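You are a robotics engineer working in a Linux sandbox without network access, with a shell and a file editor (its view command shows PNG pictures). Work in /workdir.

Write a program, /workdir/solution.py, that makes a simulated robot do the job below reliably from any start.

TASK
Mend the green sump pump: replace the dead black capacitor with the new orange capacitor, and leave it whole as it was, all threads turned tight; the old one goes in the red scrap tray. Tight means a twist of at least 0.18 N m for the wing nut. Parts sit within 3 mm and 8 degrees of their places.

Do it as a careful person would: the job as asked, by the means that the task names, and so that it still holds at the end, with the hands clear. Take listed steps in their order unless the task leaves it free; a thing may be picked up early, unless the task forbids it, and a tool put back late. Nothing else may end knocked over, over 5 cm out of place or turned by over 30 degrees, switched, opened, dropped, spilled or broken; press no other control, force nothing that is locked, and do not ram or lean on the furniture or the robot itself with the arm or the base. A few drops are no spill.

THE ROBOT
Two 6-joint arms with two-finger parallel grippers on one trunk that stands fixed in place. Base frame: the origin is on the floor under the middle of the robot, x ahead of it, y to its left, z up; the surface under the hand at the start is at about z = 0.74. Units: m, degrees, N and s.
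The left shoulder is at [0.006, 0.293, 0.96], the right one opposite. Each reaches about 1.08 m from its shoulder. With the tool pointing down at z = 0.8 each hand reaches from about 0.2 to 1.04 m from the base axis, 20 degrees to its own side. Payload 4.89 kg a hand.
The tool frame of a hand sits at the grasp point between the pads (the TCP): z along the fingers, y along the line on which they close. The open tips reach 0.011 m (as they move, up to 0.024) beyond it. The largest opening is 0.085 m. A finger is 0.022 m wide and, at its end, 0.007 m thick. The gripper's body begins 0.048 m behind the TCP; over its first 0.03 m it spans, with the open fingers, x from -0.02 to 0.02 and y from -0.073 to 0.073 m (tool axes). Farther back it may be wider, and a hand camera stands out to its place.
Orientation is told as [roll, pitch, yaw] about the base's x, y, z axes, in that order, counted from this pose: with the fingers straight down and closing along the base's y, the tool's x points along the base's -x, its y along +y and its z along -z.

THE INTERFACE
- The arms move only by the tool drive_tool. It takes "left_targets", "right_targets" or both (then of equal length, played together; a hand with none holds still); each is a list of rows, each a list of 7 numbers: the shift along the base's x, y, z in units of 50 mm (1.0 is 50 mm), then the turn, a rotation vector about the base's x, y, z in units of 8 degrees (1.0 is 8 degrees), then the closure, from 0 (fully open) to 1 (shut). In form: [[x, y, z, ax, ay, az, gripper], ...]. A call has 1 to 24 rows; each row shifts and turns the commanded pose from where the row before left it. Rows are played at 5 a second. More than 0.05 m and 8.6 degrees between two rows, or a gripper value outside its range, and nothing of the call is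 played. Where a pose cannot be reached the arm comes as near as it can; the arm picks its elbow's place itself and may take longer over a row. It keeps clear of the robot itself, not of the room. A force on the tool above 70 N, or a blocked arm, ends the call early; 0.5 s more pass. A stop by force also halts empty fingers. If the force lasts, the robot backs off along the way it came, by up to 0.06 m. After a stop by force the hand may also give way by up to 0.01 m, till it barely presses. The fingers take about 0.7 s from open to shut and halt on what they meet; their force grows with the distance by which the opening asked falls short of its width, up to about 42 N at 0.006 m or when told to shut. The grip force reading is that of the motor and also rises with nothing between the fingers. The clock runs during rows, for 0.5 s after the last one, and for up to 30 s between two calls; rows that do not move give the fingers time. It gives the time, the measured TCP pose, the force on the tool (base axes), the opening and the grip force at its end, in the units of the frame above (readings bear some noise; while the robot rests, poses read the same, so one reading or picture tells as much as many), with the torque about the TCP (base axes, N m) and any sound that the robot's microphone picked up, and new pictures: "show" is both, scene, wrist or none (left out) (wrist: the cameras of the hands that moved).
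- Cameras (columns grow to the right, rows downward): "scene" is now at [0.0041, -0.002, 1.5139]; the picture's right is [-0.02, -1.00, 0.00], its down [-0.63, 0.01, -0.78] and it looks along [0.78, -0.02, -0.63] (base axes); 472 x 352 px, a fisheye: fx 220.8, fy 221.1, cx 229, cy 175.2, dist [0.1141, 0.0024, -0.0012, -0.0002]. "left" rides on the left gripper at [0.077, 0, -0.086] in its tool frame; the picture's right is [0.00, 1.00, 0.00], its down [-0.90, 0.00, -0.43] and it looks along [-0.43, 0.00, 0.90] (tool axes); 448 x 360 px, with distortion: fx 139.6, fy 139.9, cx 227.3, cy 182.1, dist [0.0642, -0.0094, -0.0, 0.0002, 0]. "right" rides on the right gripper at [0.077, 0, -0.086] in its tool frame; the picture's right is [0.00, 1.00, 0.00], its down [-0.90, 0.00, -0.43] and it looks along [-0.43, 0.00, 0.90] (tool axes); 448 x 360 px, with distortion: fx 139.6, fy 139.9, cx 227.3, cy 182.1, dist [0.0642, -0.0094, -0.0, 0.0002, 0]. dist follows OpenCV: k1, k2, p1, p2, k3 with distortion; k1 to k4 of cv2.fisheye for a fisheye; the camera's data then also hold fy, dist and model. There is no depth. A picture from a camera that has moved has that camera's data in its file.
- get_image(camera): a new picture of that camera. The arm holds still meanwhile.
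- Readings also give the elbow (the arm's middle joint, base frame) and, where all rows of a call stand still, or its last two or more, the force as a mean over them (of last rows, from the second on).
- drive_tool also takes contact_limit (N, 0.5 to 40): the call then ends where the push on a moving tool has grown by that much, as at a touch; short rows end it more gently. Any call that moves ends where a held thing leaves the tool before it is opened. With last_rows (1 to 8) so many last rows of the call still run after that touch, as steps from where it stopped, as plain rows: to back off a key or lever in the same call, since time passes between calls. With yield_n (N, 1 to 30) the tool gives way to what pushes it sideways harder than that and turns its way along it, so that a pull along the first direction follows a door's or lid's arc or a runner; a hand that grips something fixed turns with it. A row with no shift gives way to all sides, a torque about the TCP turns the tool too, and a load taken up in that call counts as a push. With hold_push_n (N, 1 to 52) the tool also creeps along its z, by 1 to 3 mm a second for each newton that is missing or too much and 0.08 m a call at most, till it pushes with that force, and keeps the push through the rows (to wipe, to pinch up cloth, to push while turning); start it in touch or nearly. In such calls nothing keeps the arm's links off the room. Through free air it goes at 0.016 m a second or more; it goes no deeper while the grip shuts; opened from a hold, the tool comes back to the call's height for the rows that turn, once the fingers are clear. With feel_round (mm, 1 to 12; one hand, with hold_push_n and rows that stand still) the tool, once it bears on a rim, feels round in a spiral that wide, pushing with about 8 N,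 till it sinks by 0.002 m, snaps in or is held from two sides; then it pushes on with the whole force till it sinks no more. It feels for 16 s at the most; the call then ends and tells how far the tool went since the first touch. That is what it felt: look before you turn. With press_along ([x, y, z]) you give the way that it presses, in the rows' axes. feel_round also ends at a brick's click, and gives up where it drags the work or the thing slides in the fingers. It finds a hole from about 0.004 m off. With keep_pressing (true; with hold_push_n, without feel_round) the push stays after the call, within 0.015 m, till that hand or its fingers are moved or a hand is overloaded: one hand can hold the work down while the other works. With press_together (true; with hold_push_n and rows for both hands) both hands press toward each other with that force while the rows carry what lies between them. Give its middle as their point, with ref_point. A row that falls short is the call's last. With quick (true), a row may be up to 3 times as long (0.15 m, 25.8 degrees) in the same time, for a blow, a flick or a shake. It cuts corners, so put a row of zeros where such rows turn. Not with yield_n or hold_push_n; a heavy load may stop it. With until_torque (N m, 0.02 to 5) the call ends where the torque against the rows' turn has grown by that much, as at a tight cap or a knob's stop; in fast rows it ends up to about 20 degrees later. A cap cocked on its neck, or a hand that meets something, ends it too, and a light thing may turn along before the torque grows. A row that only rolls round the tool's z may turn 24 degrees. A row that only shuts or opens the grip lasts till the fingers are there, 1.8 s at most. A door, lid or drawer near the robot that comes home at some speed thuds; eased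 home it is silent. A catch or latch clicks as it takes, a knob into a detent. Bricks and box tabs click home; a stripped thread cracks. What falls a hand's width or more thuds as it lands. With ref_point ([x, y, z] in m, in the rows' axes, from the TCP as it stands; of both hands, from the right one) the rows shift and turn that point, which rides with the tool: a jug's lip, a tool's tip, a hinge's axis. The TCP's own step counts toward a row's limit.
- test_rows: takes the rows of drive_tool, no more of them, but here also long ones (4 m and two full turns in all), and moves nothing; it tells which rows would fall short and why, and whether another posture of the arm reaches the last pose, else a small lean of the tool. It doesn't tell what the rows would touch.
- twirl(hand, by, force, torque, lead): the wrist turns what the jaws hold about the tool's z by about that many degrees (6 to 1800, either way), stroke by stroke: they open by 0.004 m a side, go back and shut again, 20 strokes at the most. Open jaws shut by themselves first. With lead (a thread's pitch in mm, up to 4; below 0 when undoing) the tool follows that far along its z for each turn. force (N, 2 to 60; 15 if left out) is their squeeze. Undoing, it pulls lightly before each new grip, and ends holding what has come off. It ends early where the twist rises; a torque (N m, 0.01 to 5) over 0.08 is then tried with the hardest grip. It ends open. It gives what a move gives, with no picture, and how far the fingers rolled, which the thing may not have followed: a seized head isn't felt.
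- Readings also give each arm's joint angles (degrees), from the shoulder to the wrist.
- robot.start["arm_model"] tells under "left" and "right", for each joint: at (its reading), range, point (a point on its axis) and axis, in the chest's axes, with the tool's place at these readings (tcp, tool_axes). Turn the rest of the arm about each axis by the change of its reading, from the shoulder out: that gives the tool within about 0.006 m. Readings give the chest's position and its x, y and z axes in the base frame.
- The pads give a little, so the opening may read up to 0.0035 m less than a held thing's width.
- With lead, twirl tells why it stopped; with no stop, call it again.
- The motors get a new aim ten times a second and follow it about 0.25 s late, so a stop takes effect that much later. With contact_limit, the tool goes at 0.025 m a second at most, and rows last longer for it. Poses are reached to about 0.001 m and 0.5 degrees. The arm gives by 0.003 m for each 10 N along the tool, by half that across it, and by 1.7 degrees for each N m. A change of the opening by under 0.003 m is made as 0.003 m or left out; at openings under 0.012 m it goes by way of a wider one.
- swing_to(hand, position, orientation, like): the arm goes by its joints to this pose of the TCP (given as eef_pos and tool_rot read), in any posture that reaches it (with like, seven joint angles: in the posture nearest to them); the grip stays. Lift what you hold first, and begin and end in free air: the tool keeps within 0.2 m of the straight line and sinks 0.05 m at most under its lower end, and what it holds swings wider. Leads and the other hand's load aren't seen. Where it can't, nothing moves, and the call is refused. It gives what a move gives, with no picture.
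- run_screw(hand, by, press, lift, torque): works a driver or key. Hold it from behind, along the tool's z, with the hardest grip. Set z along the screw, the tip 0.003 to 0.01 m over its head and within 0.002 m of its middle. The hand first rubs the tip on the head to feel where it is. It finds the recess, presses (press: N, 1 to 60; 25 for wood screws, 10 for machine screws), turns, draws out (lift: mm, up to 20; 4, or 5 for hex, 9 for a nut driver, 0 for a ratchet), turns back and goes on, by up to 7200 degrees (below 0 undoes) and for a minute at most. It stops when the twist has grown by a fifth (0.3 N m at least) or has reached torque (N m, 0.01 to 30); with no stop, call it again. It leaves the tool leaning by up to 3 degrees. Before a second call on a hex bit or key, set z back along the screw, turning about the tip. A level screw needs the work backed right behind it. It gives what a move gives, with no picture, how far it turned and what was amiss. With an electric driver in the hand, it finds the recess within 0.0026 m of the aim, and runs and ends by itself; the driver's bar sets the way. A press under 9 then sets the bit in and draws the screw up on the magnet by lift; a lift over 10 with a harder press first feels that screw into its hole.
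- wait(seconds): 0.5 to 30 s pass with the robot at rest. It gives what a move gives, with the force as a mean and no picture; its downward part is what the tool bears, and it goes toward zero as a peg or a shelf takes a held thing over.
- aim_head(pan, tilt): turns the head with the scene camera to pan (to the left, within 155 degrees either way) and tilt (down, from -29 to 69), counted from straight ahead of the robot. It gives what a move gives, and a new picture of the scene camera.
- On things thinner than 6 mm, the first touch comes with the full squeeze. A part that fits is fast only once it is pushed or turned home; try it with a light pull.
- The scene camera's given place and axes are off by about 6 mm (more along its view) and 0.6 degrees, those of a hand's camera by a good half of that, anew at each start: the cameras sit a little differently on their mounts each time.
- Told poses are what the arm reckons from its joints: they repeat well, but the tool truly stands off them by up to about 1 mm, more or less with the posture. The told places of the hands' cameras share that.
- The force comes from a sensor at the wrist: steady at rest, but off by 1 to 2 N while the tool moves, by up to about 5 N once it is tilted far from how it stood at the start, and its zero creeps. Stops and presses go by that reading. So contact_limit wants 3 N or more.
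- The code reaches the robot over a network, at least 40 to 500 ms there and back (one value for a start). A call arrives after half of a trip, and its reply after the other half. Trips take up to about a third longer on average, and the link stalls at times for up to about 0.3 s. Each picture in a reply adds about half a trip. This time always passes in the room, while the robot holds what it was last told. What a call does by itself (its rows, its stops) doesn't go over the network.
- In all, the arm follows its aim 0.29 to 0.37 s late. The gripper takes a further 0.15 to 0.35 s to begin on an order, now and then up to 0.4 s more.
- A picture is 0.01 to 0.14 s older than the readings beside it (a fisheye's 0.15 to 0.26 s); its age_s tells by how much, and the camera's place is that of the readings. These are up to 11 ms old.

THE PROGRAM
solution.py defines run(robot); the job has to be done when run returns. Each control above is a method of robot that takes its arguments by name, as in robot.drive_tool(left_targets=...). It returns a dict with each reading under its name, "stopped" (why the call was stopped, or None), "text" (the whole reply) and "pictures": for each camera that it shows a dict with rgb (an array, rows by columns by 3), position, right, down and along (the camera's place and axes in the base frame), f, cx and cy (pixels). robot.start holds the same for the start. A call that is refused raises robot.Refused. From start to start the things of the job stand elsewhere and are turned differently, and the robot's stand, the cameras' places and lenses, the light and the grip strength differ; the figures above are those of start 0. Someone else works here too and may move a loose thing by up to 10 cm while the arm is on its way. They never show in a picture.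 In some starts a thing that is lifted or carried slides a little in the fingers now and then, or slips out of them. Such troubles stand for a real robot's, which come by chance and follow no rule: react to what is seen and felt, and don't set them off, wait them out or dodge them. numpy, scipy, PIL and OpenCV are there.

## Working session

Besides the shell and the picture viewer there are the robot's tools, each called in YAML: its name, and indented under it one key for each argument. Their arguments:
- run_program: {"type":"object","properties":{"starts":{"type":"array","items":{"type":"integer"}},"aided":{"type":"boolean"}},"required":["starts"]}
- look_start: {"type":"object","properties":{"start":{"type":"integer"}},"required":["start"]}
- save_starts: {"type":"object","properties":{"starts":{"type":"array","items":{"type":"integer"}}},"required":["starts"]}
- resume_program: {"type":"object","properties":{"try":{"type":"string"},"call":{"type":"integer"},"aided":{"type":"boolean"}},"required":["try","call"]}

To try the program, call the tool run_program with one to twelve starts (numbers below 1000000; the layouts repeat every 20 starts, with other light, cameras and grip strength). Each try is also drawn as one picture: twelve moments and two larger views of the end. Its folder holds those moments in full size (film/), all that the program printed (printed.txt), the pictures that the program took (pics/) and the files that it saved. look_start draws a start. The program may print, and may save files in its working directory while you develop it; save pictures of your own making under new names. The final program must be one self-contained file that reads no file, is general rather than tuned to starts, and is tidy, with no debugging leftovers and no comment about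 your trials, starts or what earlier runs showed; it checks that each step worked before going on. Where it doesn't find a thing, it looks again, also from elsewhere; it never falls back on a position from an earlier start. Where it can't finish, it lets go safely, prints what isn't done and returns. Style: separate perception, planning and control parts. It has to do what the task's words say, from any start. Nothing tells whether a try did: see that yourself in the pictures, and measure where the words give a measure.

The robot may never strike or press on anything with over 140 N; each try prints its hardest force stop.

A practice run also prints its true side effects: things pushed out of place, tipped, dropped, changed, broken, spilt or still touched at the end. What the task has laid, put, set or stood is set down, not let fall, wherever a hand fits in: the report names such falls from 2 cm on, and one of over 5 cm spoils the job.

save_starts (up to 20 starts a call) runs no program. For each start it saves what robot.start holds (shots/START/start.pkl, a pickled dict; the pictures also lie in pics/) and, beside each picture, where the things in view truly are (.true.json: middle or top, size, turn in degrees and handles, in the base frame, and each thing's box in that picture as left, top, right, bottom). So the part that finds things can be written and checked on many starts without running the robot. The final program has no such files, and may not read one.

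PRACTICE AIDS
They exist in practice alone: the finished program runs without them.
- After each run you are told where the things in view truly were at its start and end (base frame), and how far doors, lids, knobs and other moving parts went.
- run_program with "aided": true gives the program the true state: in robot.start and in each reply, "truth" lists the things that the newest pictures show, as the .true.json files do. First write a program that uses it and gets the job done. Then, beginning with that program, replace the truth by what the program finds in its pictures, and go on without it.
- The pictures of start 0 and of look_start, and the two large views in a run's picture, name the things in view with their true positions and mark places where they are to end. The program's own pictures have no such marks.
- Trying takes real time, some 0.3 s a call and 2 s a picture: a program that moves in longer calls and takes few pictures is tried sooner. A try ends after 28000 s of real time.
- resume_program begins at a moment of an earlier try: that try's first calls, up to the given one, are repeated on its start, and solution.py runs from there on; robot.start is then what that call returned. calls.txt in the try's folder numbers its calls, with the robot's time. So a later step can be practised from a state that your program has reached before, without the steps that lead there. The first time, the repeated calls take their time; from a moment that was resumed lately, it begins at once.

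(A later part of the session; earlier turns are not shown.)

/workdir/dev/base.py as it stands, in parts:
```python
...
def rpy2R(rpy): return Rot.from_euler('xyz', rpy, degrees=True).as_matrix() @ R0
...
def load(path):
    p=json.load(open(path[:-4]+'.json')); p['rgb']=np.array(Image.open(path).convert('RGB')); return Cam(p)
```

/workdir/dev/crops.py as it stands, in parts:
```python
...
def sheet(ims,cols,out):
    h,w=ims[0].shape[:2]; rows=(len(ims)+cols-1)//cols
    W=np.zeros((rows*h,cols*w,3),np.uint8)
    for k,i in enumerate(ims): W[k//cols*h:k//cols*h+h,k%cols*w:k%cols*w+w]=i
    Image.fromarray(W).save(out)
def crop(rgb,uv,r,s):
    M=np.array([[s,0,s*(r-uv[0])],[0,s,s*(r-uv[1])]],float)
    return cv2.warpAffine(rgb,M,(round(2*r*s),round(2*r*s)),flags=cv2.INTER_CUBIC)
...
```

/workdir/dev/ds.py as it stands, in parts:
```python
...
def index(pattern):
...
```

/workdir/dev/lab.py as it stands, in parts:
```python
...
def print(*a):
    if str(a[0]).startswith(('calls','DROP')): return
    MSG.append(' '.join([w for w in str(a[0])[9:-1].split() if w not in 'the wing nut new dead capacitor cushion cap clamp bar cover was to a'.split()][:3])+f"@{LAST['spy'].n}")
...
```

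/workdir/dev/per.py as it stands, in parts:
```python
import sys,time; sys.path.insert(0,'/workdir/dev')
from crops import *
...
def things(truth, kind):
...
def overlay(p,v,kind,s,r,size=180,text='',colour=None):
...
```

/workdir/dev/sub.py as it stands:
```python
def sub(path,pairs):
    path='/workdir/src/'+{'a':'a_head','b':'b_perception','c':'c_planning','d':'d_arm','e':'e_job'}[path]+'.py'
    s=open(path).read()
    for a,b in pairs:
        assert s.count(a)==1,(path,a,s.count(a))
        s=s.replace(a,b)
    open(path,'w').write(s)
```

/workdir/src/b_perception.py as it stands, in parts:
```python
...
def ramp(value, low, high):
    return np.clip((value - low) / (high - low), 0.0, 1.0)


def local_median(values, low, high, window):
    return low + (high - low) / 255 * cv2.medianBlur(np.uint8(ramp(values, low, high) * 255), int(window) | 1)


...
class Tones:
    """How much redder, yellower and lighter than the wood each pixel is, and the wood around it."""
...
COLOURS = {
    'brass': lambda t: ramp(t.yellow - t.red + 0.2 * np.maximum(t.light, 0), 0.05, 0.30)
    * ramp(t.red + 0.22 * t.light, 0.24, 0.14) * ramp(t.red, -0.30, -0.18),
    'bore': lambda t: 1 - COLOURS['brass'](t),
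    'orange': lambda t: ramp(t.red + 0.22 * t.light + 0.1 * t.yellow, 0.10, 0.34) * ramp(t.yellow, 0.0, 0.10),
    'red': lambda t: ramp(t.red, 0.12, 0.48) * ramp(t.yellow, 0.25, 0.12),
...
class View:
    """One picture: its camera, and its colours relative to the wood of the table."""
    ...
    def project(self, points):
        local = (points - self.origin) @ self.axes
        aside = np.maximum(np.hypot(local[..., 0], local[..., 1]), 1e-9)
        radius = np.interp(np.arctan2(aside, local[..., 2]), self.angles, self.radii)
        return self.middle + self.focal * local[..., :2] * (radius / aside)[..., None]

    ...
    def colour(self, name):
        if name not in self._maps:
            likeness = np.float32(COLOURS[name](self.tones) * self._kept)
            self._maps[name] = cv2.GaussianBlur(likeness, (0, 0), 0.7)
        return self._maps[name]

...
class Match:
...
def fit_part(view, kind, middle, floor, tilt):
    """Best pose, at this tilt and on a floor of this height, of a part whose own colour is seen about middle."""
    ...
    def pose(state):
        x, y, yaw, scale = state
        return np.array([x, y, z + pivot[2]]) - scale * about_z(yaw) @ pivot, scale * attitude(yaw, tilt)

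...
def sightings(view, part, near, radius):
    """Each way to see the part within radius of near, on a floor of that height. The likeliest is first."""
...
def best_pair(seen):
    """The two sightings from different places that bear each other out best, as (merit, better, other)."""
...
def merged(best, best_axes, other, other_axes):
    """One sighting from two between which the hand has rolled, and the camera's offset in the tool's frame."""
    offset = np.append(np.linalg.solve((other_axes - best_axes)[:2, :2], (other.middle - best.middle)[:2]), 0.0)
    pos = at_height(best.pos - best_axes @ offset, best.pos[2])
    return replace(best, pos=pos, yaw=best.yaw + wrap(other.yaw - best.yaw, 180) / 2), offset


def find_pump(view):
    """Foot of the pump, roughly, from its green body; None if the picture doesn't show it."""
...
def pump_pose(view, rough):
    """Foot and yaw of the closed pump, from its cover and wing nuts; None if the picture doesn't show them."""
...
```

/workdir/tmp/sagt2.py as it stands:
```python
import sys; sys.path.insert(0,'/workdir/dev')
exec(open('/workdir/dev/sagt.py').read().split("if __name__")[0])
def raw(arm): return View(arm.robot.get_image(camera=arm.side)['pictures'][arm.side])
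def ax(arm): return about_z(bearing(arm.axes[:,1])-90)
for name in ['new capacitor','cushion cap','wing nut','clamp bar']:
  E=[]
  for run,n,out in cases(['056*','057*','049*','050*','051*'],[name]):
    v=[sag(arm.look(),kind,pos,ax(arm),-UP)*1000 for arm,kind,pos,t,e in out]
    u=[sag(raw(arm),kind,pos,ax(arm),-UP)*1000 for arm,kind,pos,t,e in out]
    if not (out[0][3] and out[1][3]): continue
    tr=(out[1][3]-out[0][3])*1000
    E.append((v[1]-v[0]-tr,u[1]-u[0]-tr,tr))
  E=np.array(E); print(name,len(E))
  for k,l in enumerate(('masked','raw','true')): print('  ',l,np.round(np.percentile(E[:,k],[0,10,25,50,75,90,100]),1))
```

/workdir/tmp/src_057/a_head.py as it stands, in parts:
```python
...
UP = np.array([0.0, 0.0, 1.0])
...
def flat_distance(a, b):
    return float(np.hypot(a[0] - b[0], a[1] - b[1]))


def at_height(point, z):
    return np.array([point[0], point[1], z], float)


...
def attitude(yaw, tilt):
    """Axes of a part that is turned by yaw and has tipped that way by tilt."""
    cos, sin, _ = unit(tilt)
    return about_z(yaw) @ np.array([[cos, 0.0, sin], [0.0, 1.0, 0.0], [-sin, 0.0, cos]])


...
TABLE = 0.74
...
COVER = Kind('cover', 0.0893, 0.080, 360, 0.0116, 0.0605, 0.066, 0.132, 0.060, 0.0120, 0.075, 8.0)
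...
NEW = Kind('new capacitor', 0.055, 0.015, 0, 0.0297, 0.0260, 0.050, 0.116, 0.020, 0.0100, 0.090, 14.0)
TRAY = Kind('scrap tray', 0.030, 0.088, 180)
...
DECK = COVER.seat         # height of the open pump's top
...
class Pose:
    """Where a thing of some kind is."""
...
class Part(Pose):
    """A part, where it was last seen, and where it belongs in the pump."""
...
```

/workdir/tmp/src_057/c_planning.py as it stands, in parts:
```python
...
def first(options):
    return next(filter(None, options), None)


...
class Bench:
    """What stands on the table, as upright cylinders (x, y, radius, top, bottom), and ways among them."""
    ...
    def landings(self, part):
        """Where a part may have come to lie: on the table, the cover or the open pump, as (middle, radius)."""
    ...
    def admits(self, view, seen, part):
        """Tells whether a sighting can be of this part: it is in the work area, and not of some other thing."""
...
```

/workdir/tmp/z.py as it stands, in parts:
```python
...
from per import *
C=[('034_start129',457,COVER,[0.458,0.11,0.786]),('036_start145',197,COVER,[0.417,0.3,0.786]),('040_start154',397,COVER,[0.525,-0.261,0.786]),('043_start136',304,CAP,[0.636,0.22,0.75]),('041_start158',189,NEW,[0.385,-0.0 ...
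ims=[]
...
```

View /workdir/tmp/v.png

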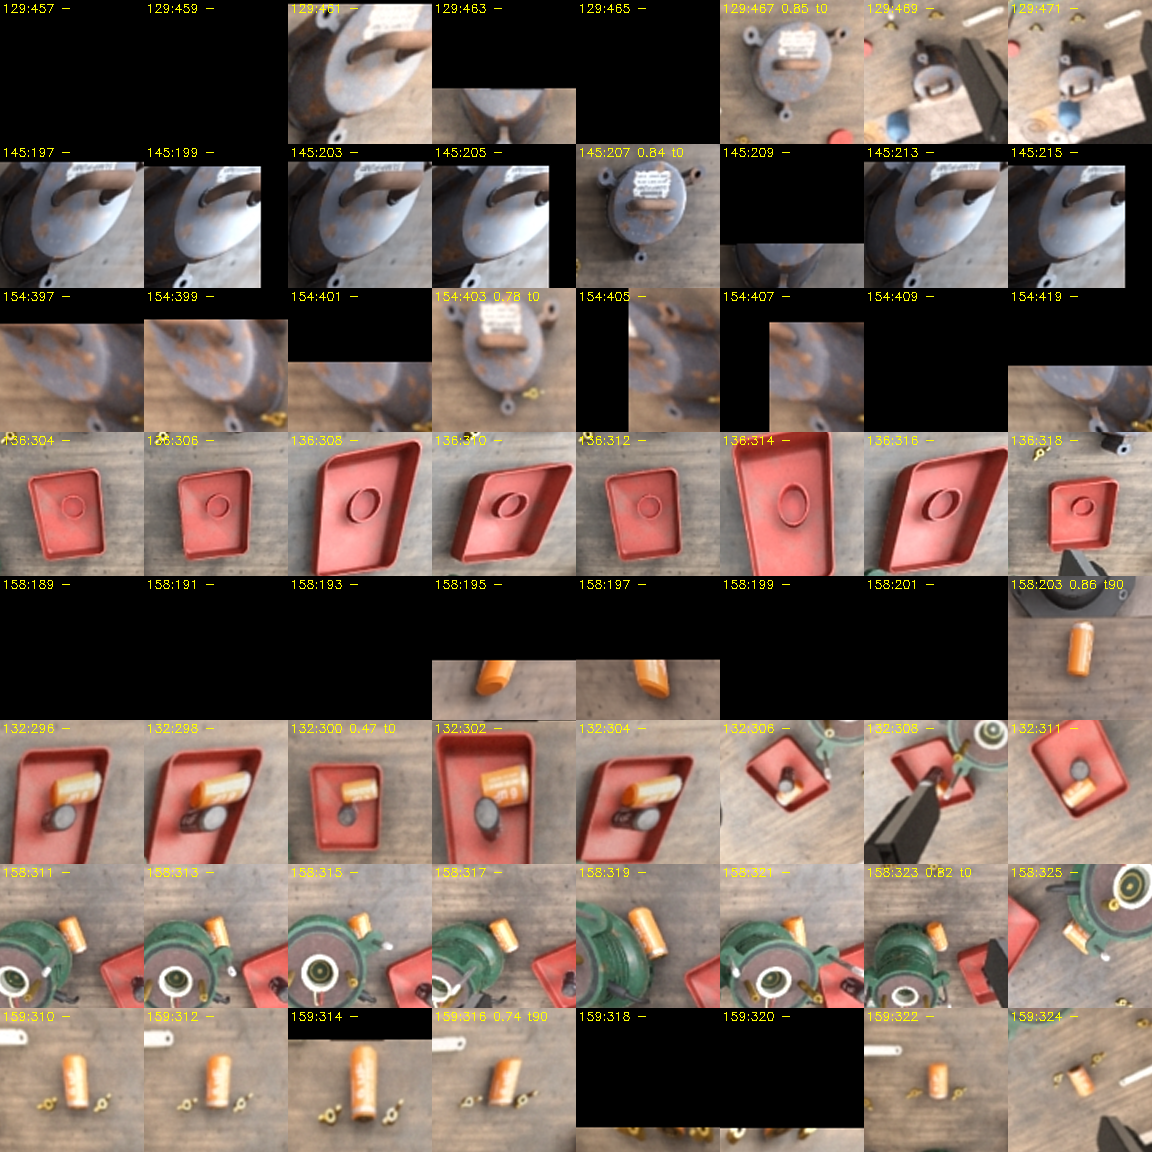

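```bash
cd /workdir; cat > tmp/z2.py <<'EOF'
import sys; sys.path.insert(0,'/workdir/dev')
from per import *
C=[('034_start132',296,NEW,[0.579,0.109,0.759]),('041_start158',311,NEW,[0.711,0.034,0.755]),('041_start159',310,NEW,[0.392,-0.077,0.755])]
ims=[]
for run,n,kind,mid in C:
    D=[e for e in index(run) if e['n']>=n and 'search' in e['tag']][:8]
    a=[];b=[]
    for e in D:
        p=pic(e); v=View(p); uv=v.project(np.array(mid))
        im=crop(p['rgb'],uv,30,2.5); a.append(im)
        F=[fit_part(v,kind,uv,TABLE,t) for t in (0,90)] if np.all((uv>0)&(uv<v.size)) else []
        im=crop(np.dstack([(v.colour('orange')*255).astype(np.uint8)]*3),uv,30,2.5)
        for k,s in enumerate(F): cv2.putText(im,f'q{s.quality:.2f} a{s.agreement:.2f}',(2,12+12*k),0,0.4,(255,255,0),1)
        b.append(im)
        if F:
            u=np.int32(uv); t=v.tones; print(run,e['n'],p['rgb'][u[1],u[0]],[round(float(x[u[1],u[0]]),2) for x in (t.red,t.yellow,t.light)])
    ims+=a+b
sheet(ims,8,'/workdir/tmp/v.png')
EOF
python3 tmp/z2.py
```

```text
034_start132 296 [221 205 176] [-0.05, 0.03, 0.33]
034_start132 298 [236 230 209] [-0.09, -0.02, 0.36]
034_start132 300 [237 220 184] [-0.04, 0.05, 0.34]
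034_start132 302 [253 212 185] [0.06, 0.02, 0.46]
034_start132 304 [220 219 205] [-0.1, -0.04, 0.36]
034_start132 306 [202 189 170] [-0.07, -0.03, 0.15]
034_start132 308 [149 129 111] [0.01, 0.02, -0.22]
034_start132 311 [255 241 206] [-0.06, 0.03, 0.34]
041_start158 311 [255 199 150] [0.14, 0.19, 0.2]
041_start158 313 [244 192 140] [0.11, 0.21, 0.1]
041_start158 315 [243 194 157] [0.1, 0.13, 0.13]
041_start158 317 [255 255 214] [-0.09, 0.1, 0.33]
041_start158 319 [252 208 163] [0.08, 0.16, 0.34]
041_start158 321 [211 191 162] [0.01, 0.11, 0.02]
041_start158 323 [255 203 138] [0.14, 0.3, 0.17]
041_start158 325 [255 231 188] [0.02, 0.12, 0.32]
041_start159 310 [253 213 173] [0.02, 0.06, 0.32]
041_start159 312 [255 204 160] [0.07, 0.09, 0.29]
041_start159 314 [250 198 152] [0.08, 0.11, 0.29]
041_start159 316 [246 173 119] [0.2, 0.22, 0.16]
041_start159 322 [255 221 181] [0.02, 0.07, 0.42]
041_start159 324 [255 237 192] [-0.07, 0.06, 0.39]
```

View /workdir/tmp/v.png

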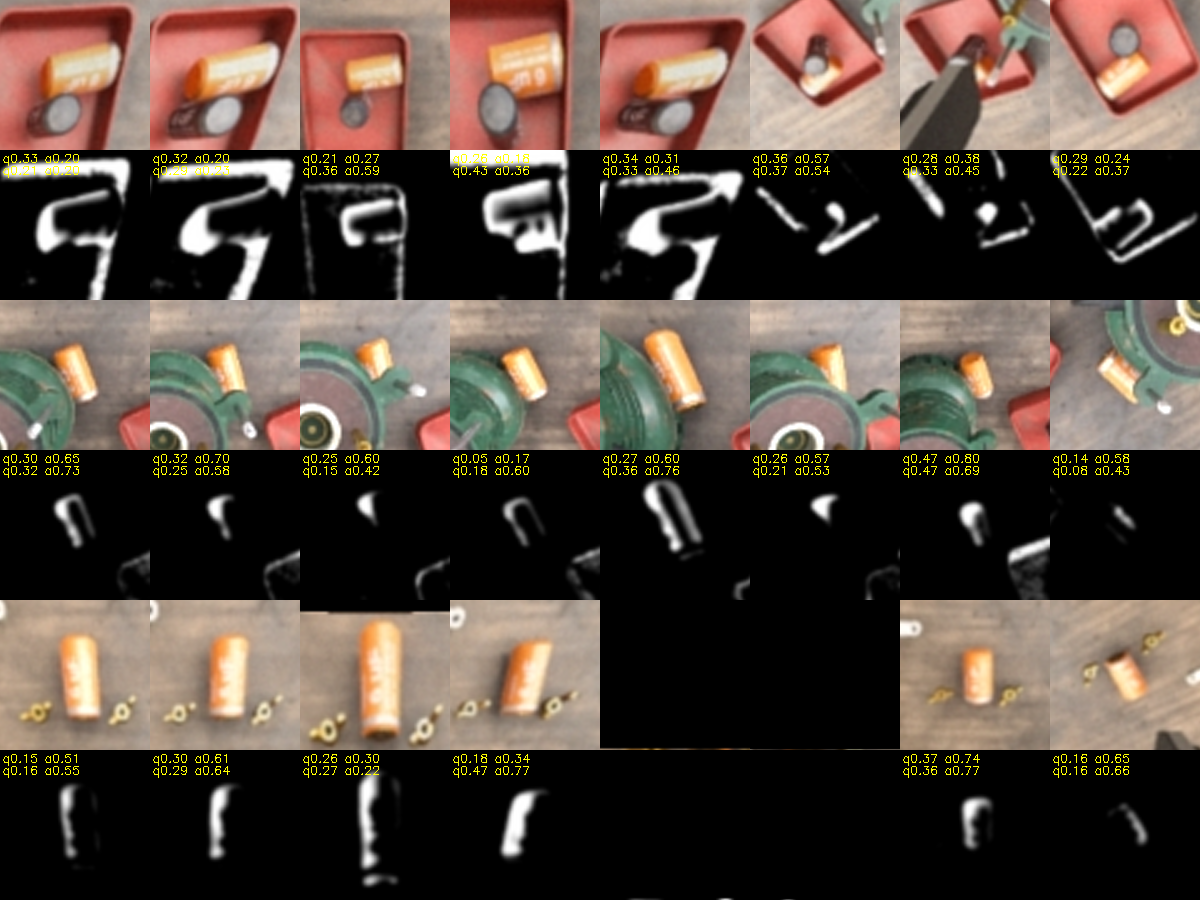

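```bash
cd /workdir; cat > tmp/or0.py <<'EOF'
import sys; sys.path.insert(0,'/workdir/dev')
from per import *
import random; random.seed(0)
from collections import Counter
D=[e for p in ['02*','03*','04*','05*'] for e in index(p) if e['cam']!='scene' and not (e['load'] and e['load'][0]=='new capacitor')]
out=[]
for e in D:
    T=[t for t in e['truth'] if 'orange' in t['name'] and 'centre' in t and 0.735<t['foot_top_z'][0]<0.748]
    if not T: continue
    own=bool(e['part'] and e['part'][0]=='new capacitor')
    if not own and 'search' not in e['tag'] and 'find_closed' not in e['tag']: continue
    t=T[0]; mid=np.array(t['centre']); m=e['meta']
    d=mid-np.array(m['position']); loc=np.array([m['right'],m['down'],m['along']])@d
    if loc[2]<=0 or abs(loc[0]/loc[2])>1.15 or not -1.0<loc[1]/loc[2]<0.45 or np.linalg.norm(d)>0.52: continue
    if 'true' not in e: pass
    cls=('close' if np.linalg.norm(d)<0.28 else 'far', 'lying' if 45<t['tilt']<135 else 'standing')
    out.append((cls,{k:e[k] for k in ('run','n','file','meta','tag','width','pos')},t))
print(Counter(o[0] for o in out))
random.shuffle(out); sel=[]
for c in {o[0] for o in out}: sel+=[o for o in out if o[0]==c][:130]
pickle.dump(sel,open('/workdir/tmp/or.pkl','wb')); print(sel[0][2])
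EOF
python3 tmp/or0.py
cat > tmp/or1.py <<'EOF'
import sys; sys.path.insert(0,'/workdir/dev')
from per import *
var=sys.argv[1]
plain=COLOURS['orange']
def make(k,lo,hi,g):
    def f(t):
        p=np.float32(plain(t)); shine=ramp(t.light-g*t.glare+t.red+t.yellow,lo,hi)
        n=int(k*SCALE[0])|1
        return np.maximum(p,np.minimum(shine,cv2.dilate(p,cv2.getStructuringElement(cv2.MORPH_ELLIPSE,(n,n)))))
    return f
SCALE=[1]
if var!='old': COLOURS['orange']=make(*eval(var))
R={}
for cls,e,t in pickle.load(open('/workdir/tmp/or.pkl','rb')):
    p=pic(e); v=View(p); mid=np.array(t['centre']); SCALE[0]=v.focal[0]/(v.origin[2]-TABLE)
    S=sightings(v,Part(NEW),at_height(mid,0.744 if t['foot_top_z'][0]>0.743 else TABLE),0.03)
    s=S[0] if S else None
    R.setdefault(cls,[]).append((e['run'],e['n'],)+((1,(s.tilt==90)==(cls[1]=='lying'),flat_distance(s.middle,mid)*1000,s.agreement,s.quality,s.tilt,s.yaw,s.middle) if s else (0,0,np.nan,np.nan,np.nan,None,None,None)))
for c in sorted(R):
    A=np.array([r[2:7] for r in R[c]],float)
    print(var,c,len(A),'found %.2f tilt ok %.2f'%(A[:,0].mean(),A[:,1].mean()),'err',np.round(np.nanpercentile(A[:,2],[50,90,98]),1),'agree',np.round(np.nanpercentile(A[:,3],[10,50]),2),'q',np.round(np.nanpercentile(A[:,4],[10,50]),2))
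pickle.dump(R,open(f'/workdir/tmp/or_{var}.pkl','wb'))
EOF
time (python3 tmp/or1.py old & python3 tmp/or1.py "0.04,0.1,0.3,1" ; wait)
```

```text
Counter({('far', 'standing'): 1446, ('close', 'standing'): 357, ('far', 'lying'): 77, ('close', 'lying'): 66})
{'name': 'new orange capacitor', 'centre': [0.585, -0.111, 0.767], 'size': [0.03, 0.03, 0.055], 'yaw': 107.0, 'tilt': 0, 'foot_top_z': [0.74, 0.795]}
0.04,0.1,0.3,1 ('close', 'lying') 66 found 0.97 tilt ok 0.92 err [ 2.4  6.3 15.8] agree [0.74 0.95] q [0.8 0.9]
0.04,0.1,0.3,1 ('close', 'standing') 130 found 1.00 tilt ok 0.99 err [2.4 5.7 7.7] agree [0.95 0.99] q [0.86 0.92]
0.04,0.1,0.3,1 ('far', 'lying') 77 found 0.87 tilt ok 0.69 err [ 3.4 16.5 19.2] agree [0.58 0.94] q [0.46 0.78]
0.04,0.1,0.3,1 ('far', 'standing') 130 found 0.98 tilt ok 0.96 err [ 4.5  9.1 12.1] agree [0.9  0.98] q [0.73 0.84]
old ('close', 'lying') 66 found 0.85 tilt ok 0.71 err [3.1 6.2 6.7] agree [0.77 0.87] q [0.5  0.72]
old ('close', 'standing') 130 found 1.00 tilt ok 0.98 err [2.3 5.7 8.7] agree [0.93 0.99] q [0.7  0.89]
old ('far', 'lying') 77 found 0.55 tilt ok 0.43 err [ 4.9 15.5 20.9] agree [0.66 0.88] q [0.44 0.56]
old ('far', 'standing') 130 found 0.91 tilt ok 0.90 err [ 4.3  8.1 10. ] agree [0.89 0.98] q [0.54 0.76]
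real	0m58.526s
user	1m52.954s
sys	0m0.631s
```

```bash
cd /workdir; (python3 tmp/or1.py "0.03,0.1,0.3,1" ; python3 tmp/or1.py "0.04,0.05,0.2,1"; python3 tmp/or1.py "0.04,0.1,0.3,0.5") > tmp/a.txt & (python3 tmp/or1.py "0.055,0.1,0.3,1"; python3 tmp/or1.py "0.04,0.15,0.35,1"; python3 tmp/or1.py "0.04,0.15,0.35,0") > tmp/b.txt; wait; cat tmp/a.txt tmp/b.txt
```

```text
0.03,0.1,0.3,1 ('close', 'lying') 66 found 0.97 tilt ok 0.94 err [2.5 6.1 9.8] agree [0.75 0.95] q [0.79 0.9 ]
0.03,0.1,0.3,1 ('close', 'standing') 130 found 1.00 tilt ok 0.99 err [2.4 5.7 7.8] agree [0.96 0.99] q [0.86 0.92]
0.03,0.1,0.3,1 ('far', 'lying') 77 found 0.88 tilt ok 0.70 err [ 4.  15.8 23.8] agree [0.6  0.94] q [0.49 0.72]
0.03,0.1,0.3,1 ('far', 'standing') 130 found 0.98 tilt ok 0.96 err [ 4.4  9.3 12.3] agree [0.92 0.98] q [0.68 0.83]
0.04,0.05,0.2,1 ('close', 'lying') 66 found 0.91 tilt ok 0.86 err [2.5 5.  9.9] agree [0.84 0.94] q [0.83 0.91]
0.04,0.05,0.2,1 ('close', 'standing') 130 found 1.00 tilt ok 0.98 err [2.5 5.9 8.5] agree [0.86 0.97] q [0.79 0.9 ]
0.04,0.05,0.2,1 ('far', 'lying') 77 found 0.87 tilt ok 0.77 err [ 3.6 13.7 21.2] agree [0.56 0.93] q [0.44 0.77]
0.04,0.05,0.2,1 ('far', 'standing') 130 found 0.98 tilt ok 0.92 err [ 4.6 11.  22.3] agree [0.84 0.96] q [0.64 0.81]
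0.04,0.1,0.3,0.5 ('close', 'lying') 66 found 0.95 tilt ok 0.91 err [ 2.1  5.9 15.8] agree [0.78 0.95] q [0.86 0.91]
0.04,0.1,0.3,0.5 ('close', 'standing') 130 found 1.00 tilt ok 0.99 err [2.4 5.9 8. ] agree [0.95 0.99] q [0.86 0.92]
0.04,0.1,0.3,0.5 ('far', 'lying') 77 found 0.86 tilt ok 0.69 err [ 3.1 14.  17.2] agree [0.58 0.95] q [0.43 0.79]
0.04,0.1,0.3,0.5 ('far', 'standing') 130 found 0.97 tilt ok 0.95 err [ 4.2  9.2 11. ] agree [0.91 0.98] q [0.74 0.85]
0.055,0.1,0.3,1 ('close', 'lying') 66 found 0.97 tilt ok 0.92 err [ 2.4  6.3 15.8] agree [0.73 0.94] q [0.8 0.9]
0.055,0.1,0.3,1 ('close', 'standing') 130 found 1.00 tilt ok 0.99 err [2.4 5.8 7.7] agree [0.94 0.99] q [0.87 0.92]
0.055,0.1,0.3,1 ('far', 'lying') 77 found 0.87 tilt ok 0.70 err [ 3.2 13.9 17.2] agree [0.54 0.94] q [0.44 0.81]
0.055,0.1,0.3,1 ('far', 'standing') 130 found 0.97 tilt ok 0.95 err [ 4.3  9.1 11.4] agree [0.89 0.98] q [0.74 0.86]
0.04,0.15,0.35,1 ('close', 'lying') 66 found 0.95 tilt ok 0.91 err [ 2.4  5.8 15.5] agree [0.78 0.95] q [0.79 0.9 ]
0.04,0.15,0.35,1 ('close', 'standing') 130 found 1.00 tilt ok 0.99 err [2.4 5.7 7.7] agree [0.98 0.99] q [0.9  0.93]
0.04,0.15,0.35,1 ('far', 'lying') 77 found 0.96 tilt ok 0.79 err [ 4.1 16.3 19.1] agree [0.58 0.94] q [0.42 0.73]
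0.04,0.15,0.35,1 ('far', 'standing') 130 found 0.98 tilt ok 0.96 err [ 4.3  9.1 11.9] agree [0.92 0.99] q [0.74 0.85]
0.04,0.15,0.35,0 ('close', 'lying') 66 found 0.98 tilt ok 0.92 err [ 2.3  5.4 14.7] agree [0.74 0.95] q [0.65 0.89]
0.04,0.15,0.35,0 ('close', 'standing') 130 found 1.00 tilt ok 0.99 err [2.4 5.7 8.2] agree [0.96 0.99] q [0.87 0.93]
0.04,0.15,0.35,0 ('far', 'lying') 77 found 0.96 tilt ok 0.79 err [ 3.5 13.7 18.2] agree [0.57 0.95] q [0.44 0.76]
0.04,0.15,0.35,0 ('far', 'standing') 130 found 0.96 tilt ok 0.95 err [ 4.1  8.4 10.9] agree [0.93 0.99] q [0.75 0.86]
```

```bash
cd /workdir; cat > tmp/or2.py <<'EOF'
import sys; sys.path.insert(0,'/workdir/dev')
from per import *
var=sys.argv[1]
exec(open('/workdir/tmp/or1.py').read().split('R={}')[0].split('var=sys.argv[1]')[1])
R=pickle.load(open(f'/workdir/tmp/or_{var}.pkl','rb')); O=pickle.load(open('/workdir/tmp/or_old.pkl','rb'))
E={(e['run'],e['n']):(e,t) for c,e,t in pickle.load(open('/workdir/tmp/or.pkl','rb'))}
ims=[]
for c in sorted(R):
    for r,o in zip(R[c],O[c]):
        if r[2] and r[3] and r[4]<(8 if c[0]=='close' else 14): continue
        e,t=E[r[:2]]; p=pic(e); v=View(p); SCALE[0]=v.focal[0]/(v.origin[2]-TABLE); mid=np.array(t['centre'])
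        s=Pose(NEW,r[9]-attitude(r[8],r[7])[:,2]*0.0275,r[8],r[7]) if r[2] else Pose(NEW,mid-UP*0.0275)
        rad=int(0.06*SCALE[0])+6
        ims+=[overlay(p,v,NEW,s,rad,120,f'{r[0][9:]}:{r[1]} {"ok" if o[3] else "bad"}'),overlay(p,v,NEW,s,rad,120,f't{r[7]} e{r[4]:.0f} T{t["tilt"]}','orange')]
print(len(ims)//2); sheet(ims[:96],12,'/workdir/tmp/v.png')
EOF
python3 tmp/or2.py "0.04,0.15,0.35,1"
```

```text
44
```

View /workdir/tmp/v.png

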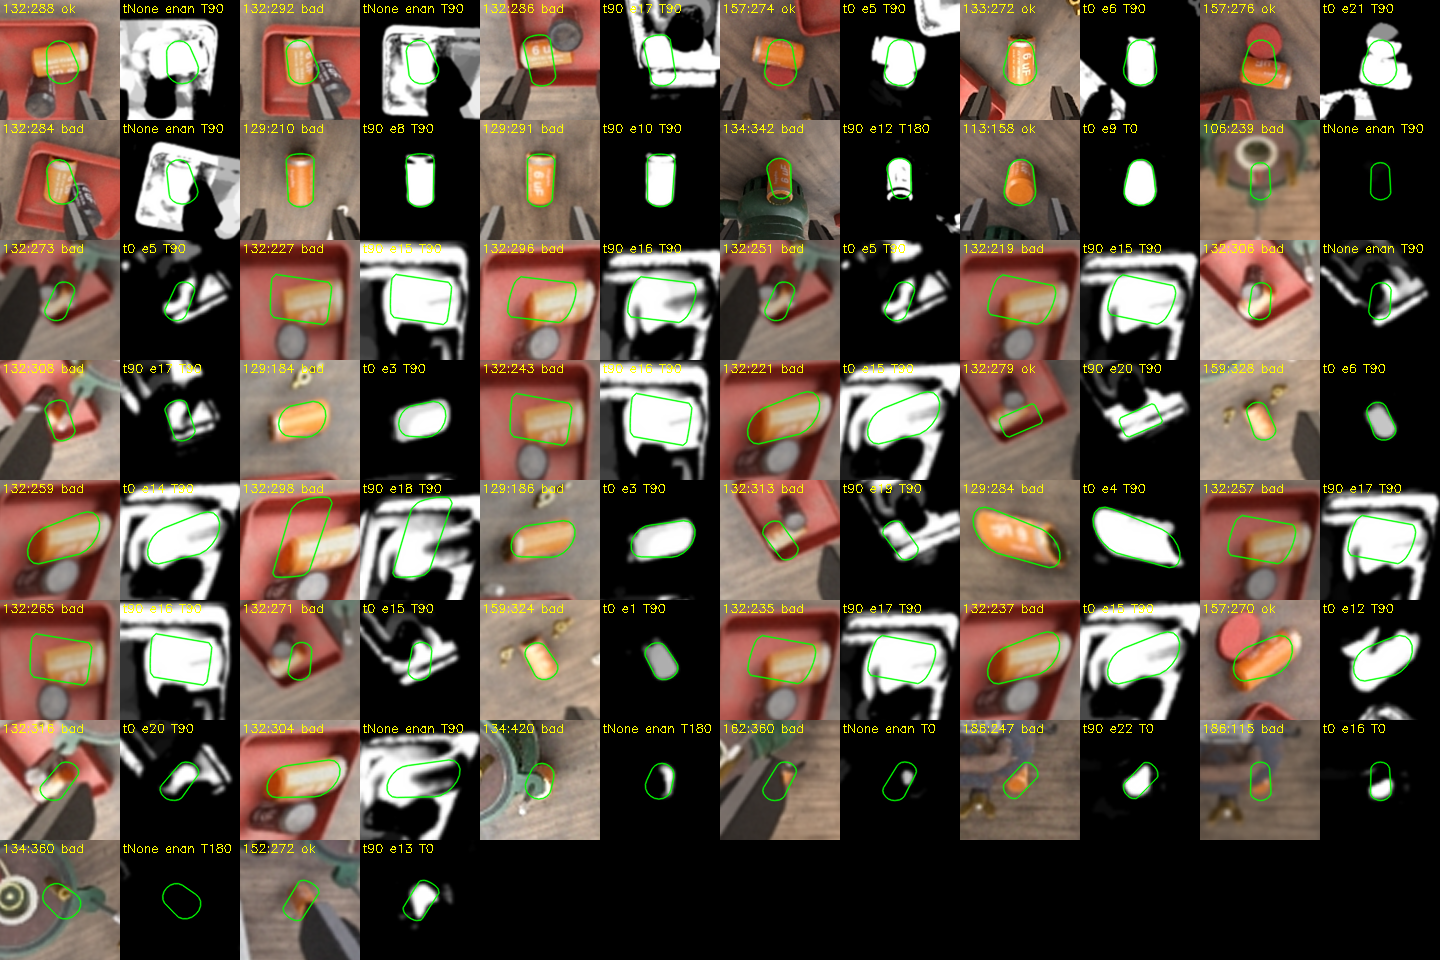

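```bash
cd /workdir; python3 - <<'EOF'
s=open('/workdir/tmp/or1.py').read()
s=s.replace("def make(k,lo,hi,g):","def make(k,lo,hi,g,a=9,b=8,c=9,d=8):").replace("p=np.float32(plain(t)); shine=ramp(t.light-g*t.glare+t.red+t.yellow,lo,hi)","p=np.float32(plain(t)*ramp(t.red-t.yellow,c,d)); shine=ramp(t.light-g*t.glare+t.red+t.yellow,lo,hi)*ramp(t.red-t.yellow,a,b)")
open('/workdir/tmp/or1.py','w').write(s)
EOF
(for v in "0.04,0.15,0.35,1,0.3,0.15" "0.04,0.15,0.35,1,0.3,0.15,0.5,0.3" "0.04,0.12,0.3,1,0.3,0.15,0.5,0.3"; do python3 tmp/or1.py $v; done) > tmp/a.txt & (for v in "0.04,0.15,0.35,1,0.35,0.2,0.35,0.2" "0.04,0.15,0.35,1,0.45,0.25,0.45,0.25"  "0.04,0.15,0.35,0,0.35,0.2,0.35,0.2"; do python3 tmp/or1.py $v; done) > tmp/b.txt; wait; cat tmp/a.txt tmp/b.txt
```

```text
0.04,0.15,0.35,1,0.3,0.15 ('close', 'lying') 66 found 1.00 tilt ok 0.97 err [2.2 5.7 9.5] agree [0.79 0.95] q [0.76 0.9 ]
0.04,0.15,0.35,1,0.3,0.15 ('close', 'standing') 130 found 1.00 tilt ok 0.99 err [2.4 5.7 7.7] agree [0.98 0.99] q [0.9  0.93]
0.04,0.15,0.35,1,0.3,0.15 ('far', 'lying') 77 found 0.99 tilt ok 0.75 err [ 3.4 11.  18.5] agree [0.69 0.93] q [0.54 0.78]
0.04,0.15,0.35,1,0.3,0.15 ('far', 'standing') 130 found 0.98 tilt ok 0.96 err [ 4.3  9.1 11.9] agree [0.93 0.99] q [0.74 0.85]
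0.04,0.15,0.35,1,0.3,0.15,0.5,0.3 ('close', 'lying') 66 found 1.00 tilt ok 1.00 err [2.2 4.8 7.9] agree [0.93 0.95] q [0.84 0.9 ]
0.04,0.15,0.35,1,0.3,0.15,0.5,0.3 ('close', 'standing') 130 found 1.00 tilt ok 0.99 err [2.4 5.7 7.7] agree [0.98 0.99] q [0.9  0.93]
0.04,0.15,0.35,1,0.3,0.15,0.5,0.3 ('far', 'lying') 77 found 0.97 tilt ok 0.83 err [ 3.4  8.7 14.2] agree [0.86 0.96] q [0.58 0.83]
0.04,0.15,0.35,1,0.3,0.15,0.5,0.3 ('far', 'standing') 130 found 0.98 tilt ok 0.96 err [ 4.3  9.1 11.9] agree [0.94 0.99] q [0.74 0.85]
0.04,0.12,0.3,1,0.3,0.15,0.5,0.3 ('close', 'lying') 66 found 1.00 tilt ok 1.00 err [2.4 4.7 8.1] agree [0.93 0.95] q [0.86 0.9 ]
0.04,0.12,0.3,1,0.3,0.15,0.5,0.3 ('close', 'standing') 130 found 1.00 tilt ok 0.99 err [2.4 5.7 7.7] agree [0.96 0.99] q [0.87 0.93]
0.04,0.12,0.3,1,0.3,0.15,0.5,0.3 ('far', 'lying') 77 found 0.99 tilt ok 0.82 err [ 3.5  9.1 15.4] agree [0.87 0.95] q [0.62 0.85]
0.04,0.12,0.3,1,0.3,0.15,0.5,0.3 ('far', 'standing') 130 found 0.98 tilt ok 0.96 err [ 4.3  9.2 11.9] agree [0.92 0.98] q [0.74 0.85]
0.04,0.15,0.35,1,0.35,0.2,0.35,0.2 ('close', 'lying') 66 found 1.00 tilt ok 1.00 err [2.3 4.4 7.9] agree [0.93 0.95] q [0.86 0.9 ]
0.04,0.15,0.35,1,0.35,0.2,0.35,0.2 ('close', 'standing') 130 found 1.00 tilt ok 0.99 err [2.4 5.7 7.7] agree [0.98 0.99] q [0.9  0.93]
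0.04,0.15,0.35,1,0.35,0.2,0.35,0.2 ('far', 'lying') 77 found 0.97 tilt ok 0.82 err [ 3.2  8.2 12.2] agree [0.86 0.96] q [0.56 0.84]
0.04,0.15,0.35,1,0.35,0.2,0.35,0.2 ('far', 'standing') 130 found 0.98 tilt ok 0.96 err [ 4.3  9.1 11.9] agree [0.94 0.99] q [0.74 0.85]
0.04,0.15,0.35,1,0.45,0.25,0.45,0.25 ('close', 'lying') 66 found 1.00 tilt ok 1.00 err [2.2 4.6 7.9] agree [0.93 0.95] q [0.85 0.9 ]
0.04,0.15,0.35,1,0.45,0.25,0.45,0.25 ('close', 'standing') 130 found 1.00 tilt ok 0.99 err [2.4 5.7 7.7] agree [0.98 0.99] q [0.9  0.93]
0.04,0.15,0.35,1,0.45,0.25,0.45,0.25 ('far', 'lying') 77 found 0.97 tilt ok 0.84 err [ 3.3  8.2 12.7] agree [0.86 0.96] q [0.58 0.83]
0.04,0.15,0.35,1,0.45,0.25,0.45,0.25 ('far', 'standing') 130 found 0.98 tilt ok 0.96 err [ 4.3  9.1 11.9] agree [0.94 0.99] q [0.74 0.85]
0.04,0.15,0.35,0,0.35,0.2,0.35,0.2 ('close', 'lying') 66 found 1.00 tilt ok 0.98 err [2.2 4.8 6. ] agree [0.92 0.95] q [0.85 0.89]
0.04,0.15,0.35,0,0.35,0.2,0.35,0.2 ('close', 'standing') 130 found 1.00 tilt ok 0.99 err [2.4 5.7 8.2] agree [0.96 0.99] q [0.87 0.93]
0.04,0.15,0.35,0,0.35,0.2,0.35,0.2 ('far', 'lying') 77 found 0.96 tilt ok 0.83 err [ 3.   8.6 11.5] agree [0.89 0.96] q [0.63 0.85]
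0.04,0.15,0.35,0,0.35,0.2,0.35,0.2 ('far', 'standing') 130 found 0.96 tilt ok 0.95 err [ 4.1  8.4 10.9] agree [0.96 0.99] q [0.75 0.86]
```

```bash
cd /workdir/dev; python3 - <<'EOF'
from sub import sub
sub('b',[('''    cast: np.ndarray        # red and yellow of the surroundings
''','''    cast: np.ndarray        # red and yellow of the surroundings
    scale: float            # pixels to a metre on the table
'''),
('''# How much a pixel looks like each colour''','''def orange(t):
    """How orange a pixel is. Glare and white print count as well, where they lie next to orange."""
    not_red = ramp(t.red - t.yellow, 0.45, 0.25)
    plain = ramp(t.red + 0.22 * t.light + 0.1 * t.yellow, 0.10, 0.34) * ramp(t.yellow, 0.0, 0.10) * not_red
    shine = ramp(t.light - t.glare + t.red + t.yellow, 0.15, 0.35) * not_red
    disc = cv2.getStructuringElement(cv2.MORPH_ELLIPSE, (int(0.04 * t.scale) | 1,) * 2)
    return np.maximum(plain, np.minimum(shine, cv2.dilate(plain, disc)))


# How much a pixel looks like each colour'''),
("""    'orange': lambda t: ramp(t.red + 0.22 * t.light + 0.1 * t.yellow, 0.10, 0.34) * ramp(t.yellow, 0.0, 0.10),
""","""    'orange': orange,
"""),
("""        hand_width = 0.11 * self.focal[0] / max(self.origin[2] - TABLE, 0.1)
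        self.tones = Tones(red, yellow, light, local_median(light, -0.1, 0.9, 71),
                           local_median(red + yellow, -0.3, 0.1, hand_width))
""","""        scale = self.focal[0] / max(self.origin[2] - TABLE, 0.1)
        self.tones = Tones(red, yellow, light, local_median(light, -0.1, 0.9, 71),
                           local_median(red + yellow, -0.3, 0.1, 0.11 * scale), scale)
""")])
EOF
cd ..; python3 tmp/or1.py old; python3 tmp/sagt2.py | head -4; cat dev/off.py | head -40; ls dev
```

```text
old ('close', 'lying') 66 found 1.00 tilt ok 1.00 err [2.2 4.6 7.9] agree [0.93 0.95] q [0.85 0.9 ]
old ('close', 'standing') 130 found 1.00 tilt ok 0.99 err [2.4 5.7 7.7] agree [0.98 0.99] q [0.9  0.93]
old ('far', 'lying') 77 found 0.97 tilt ok 0.84 err [ 3.3  8.2 12.7] agree [0.86 0.96] q [0.58 0.83]
old ('far', 'standing') 130 found 0.98 tilt ok 0.96 err [ 4.3  9.1 11.9] agree [0.94 0.99] q [0.74 0.85]
new capacitor 31
   masked [-3.2 -1.1 -0.5  0.3  0.8  2.5  3.2]
   raw [-3.4 -1.1 -0.1  0.3  0.8  2.1  3.3]
   true [-1.1 -0.6 -0.4 -0.1  0.4  0.9 15.6]
import sys; exec(open('/workdir/src/a_head.py').read()); exec(open('/workdir/src/b_perception.py').read()); exec(open('/workdir/src/c_planning.py').read())
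def bench(S):
    parts=[Part(k) for k in (NUT,NUT,NUT,COVER,BAR,CAP,OLD,NEW)]; tray=Part(TRAY)
    b=Bench(np.array([*S['C'],TABLE]),parts,tray)
    for p,(x,y,z,yaw,tilt) in zip([*parts,tray],S['P']): p.adopt(Pose(p.kind,np.array([x,y,z]),yaw,tilt))
    return b,parts
acc.py
all2.sh
base.py
cover.py
crops.py
dbg.py
ds.py
e1.py
fin.py
inject.py
lab.py
lab_bar.py
lab_cap.py
lab_close.py
lab_cover.py
lab_mix.py
lab_new.py
lab_nut.py
lab_old.py
lab_seat.py
labds.py
looks.py
merits.py
mk.sh
mkx.sh
mont.py
off.py
one.py
p0.py
per.py
s176.py
s183.py
sagt.py
show.py
slides.py
srch.py
story.py
stub.py
sub.py
t1.py
t10.py
t11.py
t12.py
t13.py
t14.py
t15.py
t16.py
t17.py
t18.py
t19.py
t2.py
t20.py
t3.py
t4.py
t5.py
t6.py
t7.py
t8.py
t9.py
t_carry.py
x_drag.py
x_nut.py
xl.py
```

```bash
cd /workdir; cat > dev/surv.py <<'EOF'
"""replays the survey's pictures and the close looks at the new capacitor, with the source in argv[1]"""
import sys; sys.path.insert(0,'/workdir/dev')
from per import *
src=sys.argv[1]
for f in ('a_head','b_perception','c_planning'): exec(open(f'/workdir/{src}/{f}.py').read())
runs=sorted({os.path.basename(d) for p in ('048*','049*','055*','056*','057*','02[0-3]*') for d in glob.glob('/workdir/runs/'+p)})
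E=[];M=[];P=[]
for run in runs:
    I=index(run)
    S=[e for e in I if e['tag'].startswith('survey') and 'search' not in e['tag']]
    S=[e for e in S if e['n']<40]
    if len(S)<5: continue
    T=[t for e in S for t in e['truth']]; C=things(T,COVER); N=things(T,NEW)
    if not C or not N: continue
    V=[View(pic(e)) for e in S]; centre=at_height(C[0][0],TABLE)
    rough=find_pump(V[0]); pose=pump_pose(V[1],rough) if rough is not None else None
    P.append(flat_distance(pose[0],centre)*1000 if pose else np.nan)
    parts=[Part(COVER,centre+UP*DECK,90,fitted=True),Part(NEW)]; b=Bench(centre,parts,Part(TRAY))
    seen=[s for v in V for s in sightings(v,parts[1],*b.landings(parts[1])[0]) if b.admits(v,s,parts[1])]
    m,best,_=best_pair(seen)
    false=best_pair([s for s in seen if flat_distance(s.middle,N[0][0])>0.04])[0]
    E.append((m,flat_distance(best.middle,N[0][0])*1000 if best else np.nan,best.tilt if best else -1,false))
    if not best or best.tilt or E[-1][1]>12 or false>0.6: print(run,np.round(E[-1],2))
    L=[e for e in I if e['part'] and e['part'][0]=='new capacitor' and 'look_closely' in e['tag']]
    if len(L)>=2 and L[1]['n']-L[0]['n']==2:
        t=things(L[1]['truth'],NEW)
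        if t and t[0][2]<5:
            F=[first(sightings(View(pic(e)),Part(NEW),at_height(t[0][0],TABLE),0.03)) for e in L[:2]]
            A=[rpy2R(e['rot']) for e in L[:2]]
            if all(F):
                s,_=merged(F[0],A[0],F[1],A[1]); M.append((flat_distance(s.middle,t[0][0])*1000,s.tilt))
E=np.array(E); M=np.array(M)
print(src,len(E),'pump',np.isnan(P).sum(),np.round(np.nanpercentile(P,[50,100]),1),'merit',np.round(np.percentile(E[:,0],[0,10,50]),2),'err',np.round(np.nanpercentile(E[:,1],[50,90,100]),1),'false',np.round(np.percentile(E[:,3],[50,90,100]),2))
print('two looks',len(M),np.round(np.percentile(M[:,0],[50,90,100]),2),(M[:,1]!=0).sum())
EOF
time (python3 dev/surv.py src > tmp/a.txt & python3 dev/surv.py tmp/src_057 > tmp/b.txt; wait); cat tmp/a.txt tmp/b.txt
```

```text
020_start12 [ 0.66  8.57 90.    0.  ]
021_start22 [ 0. nan -1.  0.]
022_start42 [ 0. nan -1.  0.]
049_start182 [ 0. nan -1.  0.]
057_start202 [ 0. nan -1.  0.]
src 61 pump 0 [13.1 18.8] merit [0.  1.  1.1] err [ 3.4  7.8 11.8] false [0. 0. 0.]
two looks 12 [0.69 1.82 3.65] 0
020_start12 [ 0.69  5.76 90.    0.  ]
020_start3 [ 1.    9.91 90.    0.  ]
021_start22 [ 0. nan -1.  0.]
021_start23 [ 0.9   6.22 90.    0.  ]
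022_start41 [1.11 2.94 0.   0.72]
022_start42 [  0.34 331.79  90.     0.34]
023_start60 [1.12 0.69 0.   0.77]
049_start182 [ 0. nan -1.  0.]
056_start190 [1.03 6.47 0.   0.69]
056_start194 [1.09 5.67 0.   0.71]
057_start202 [  0.53 311.17  90.     0.53]
057_start207 [1.1  4.93 0.   0.71]
tmp/src_057 61 pump 0 [13.1 18.8] merit [0.   0.88 1.08] err [  3.7   7.9 331.8] false [0.   0.54 0.77]
two looks 12 [0.65 1.72 2.94] 0
real	3m7.656s
user	5m26.705s
sys	0m0.824s
```

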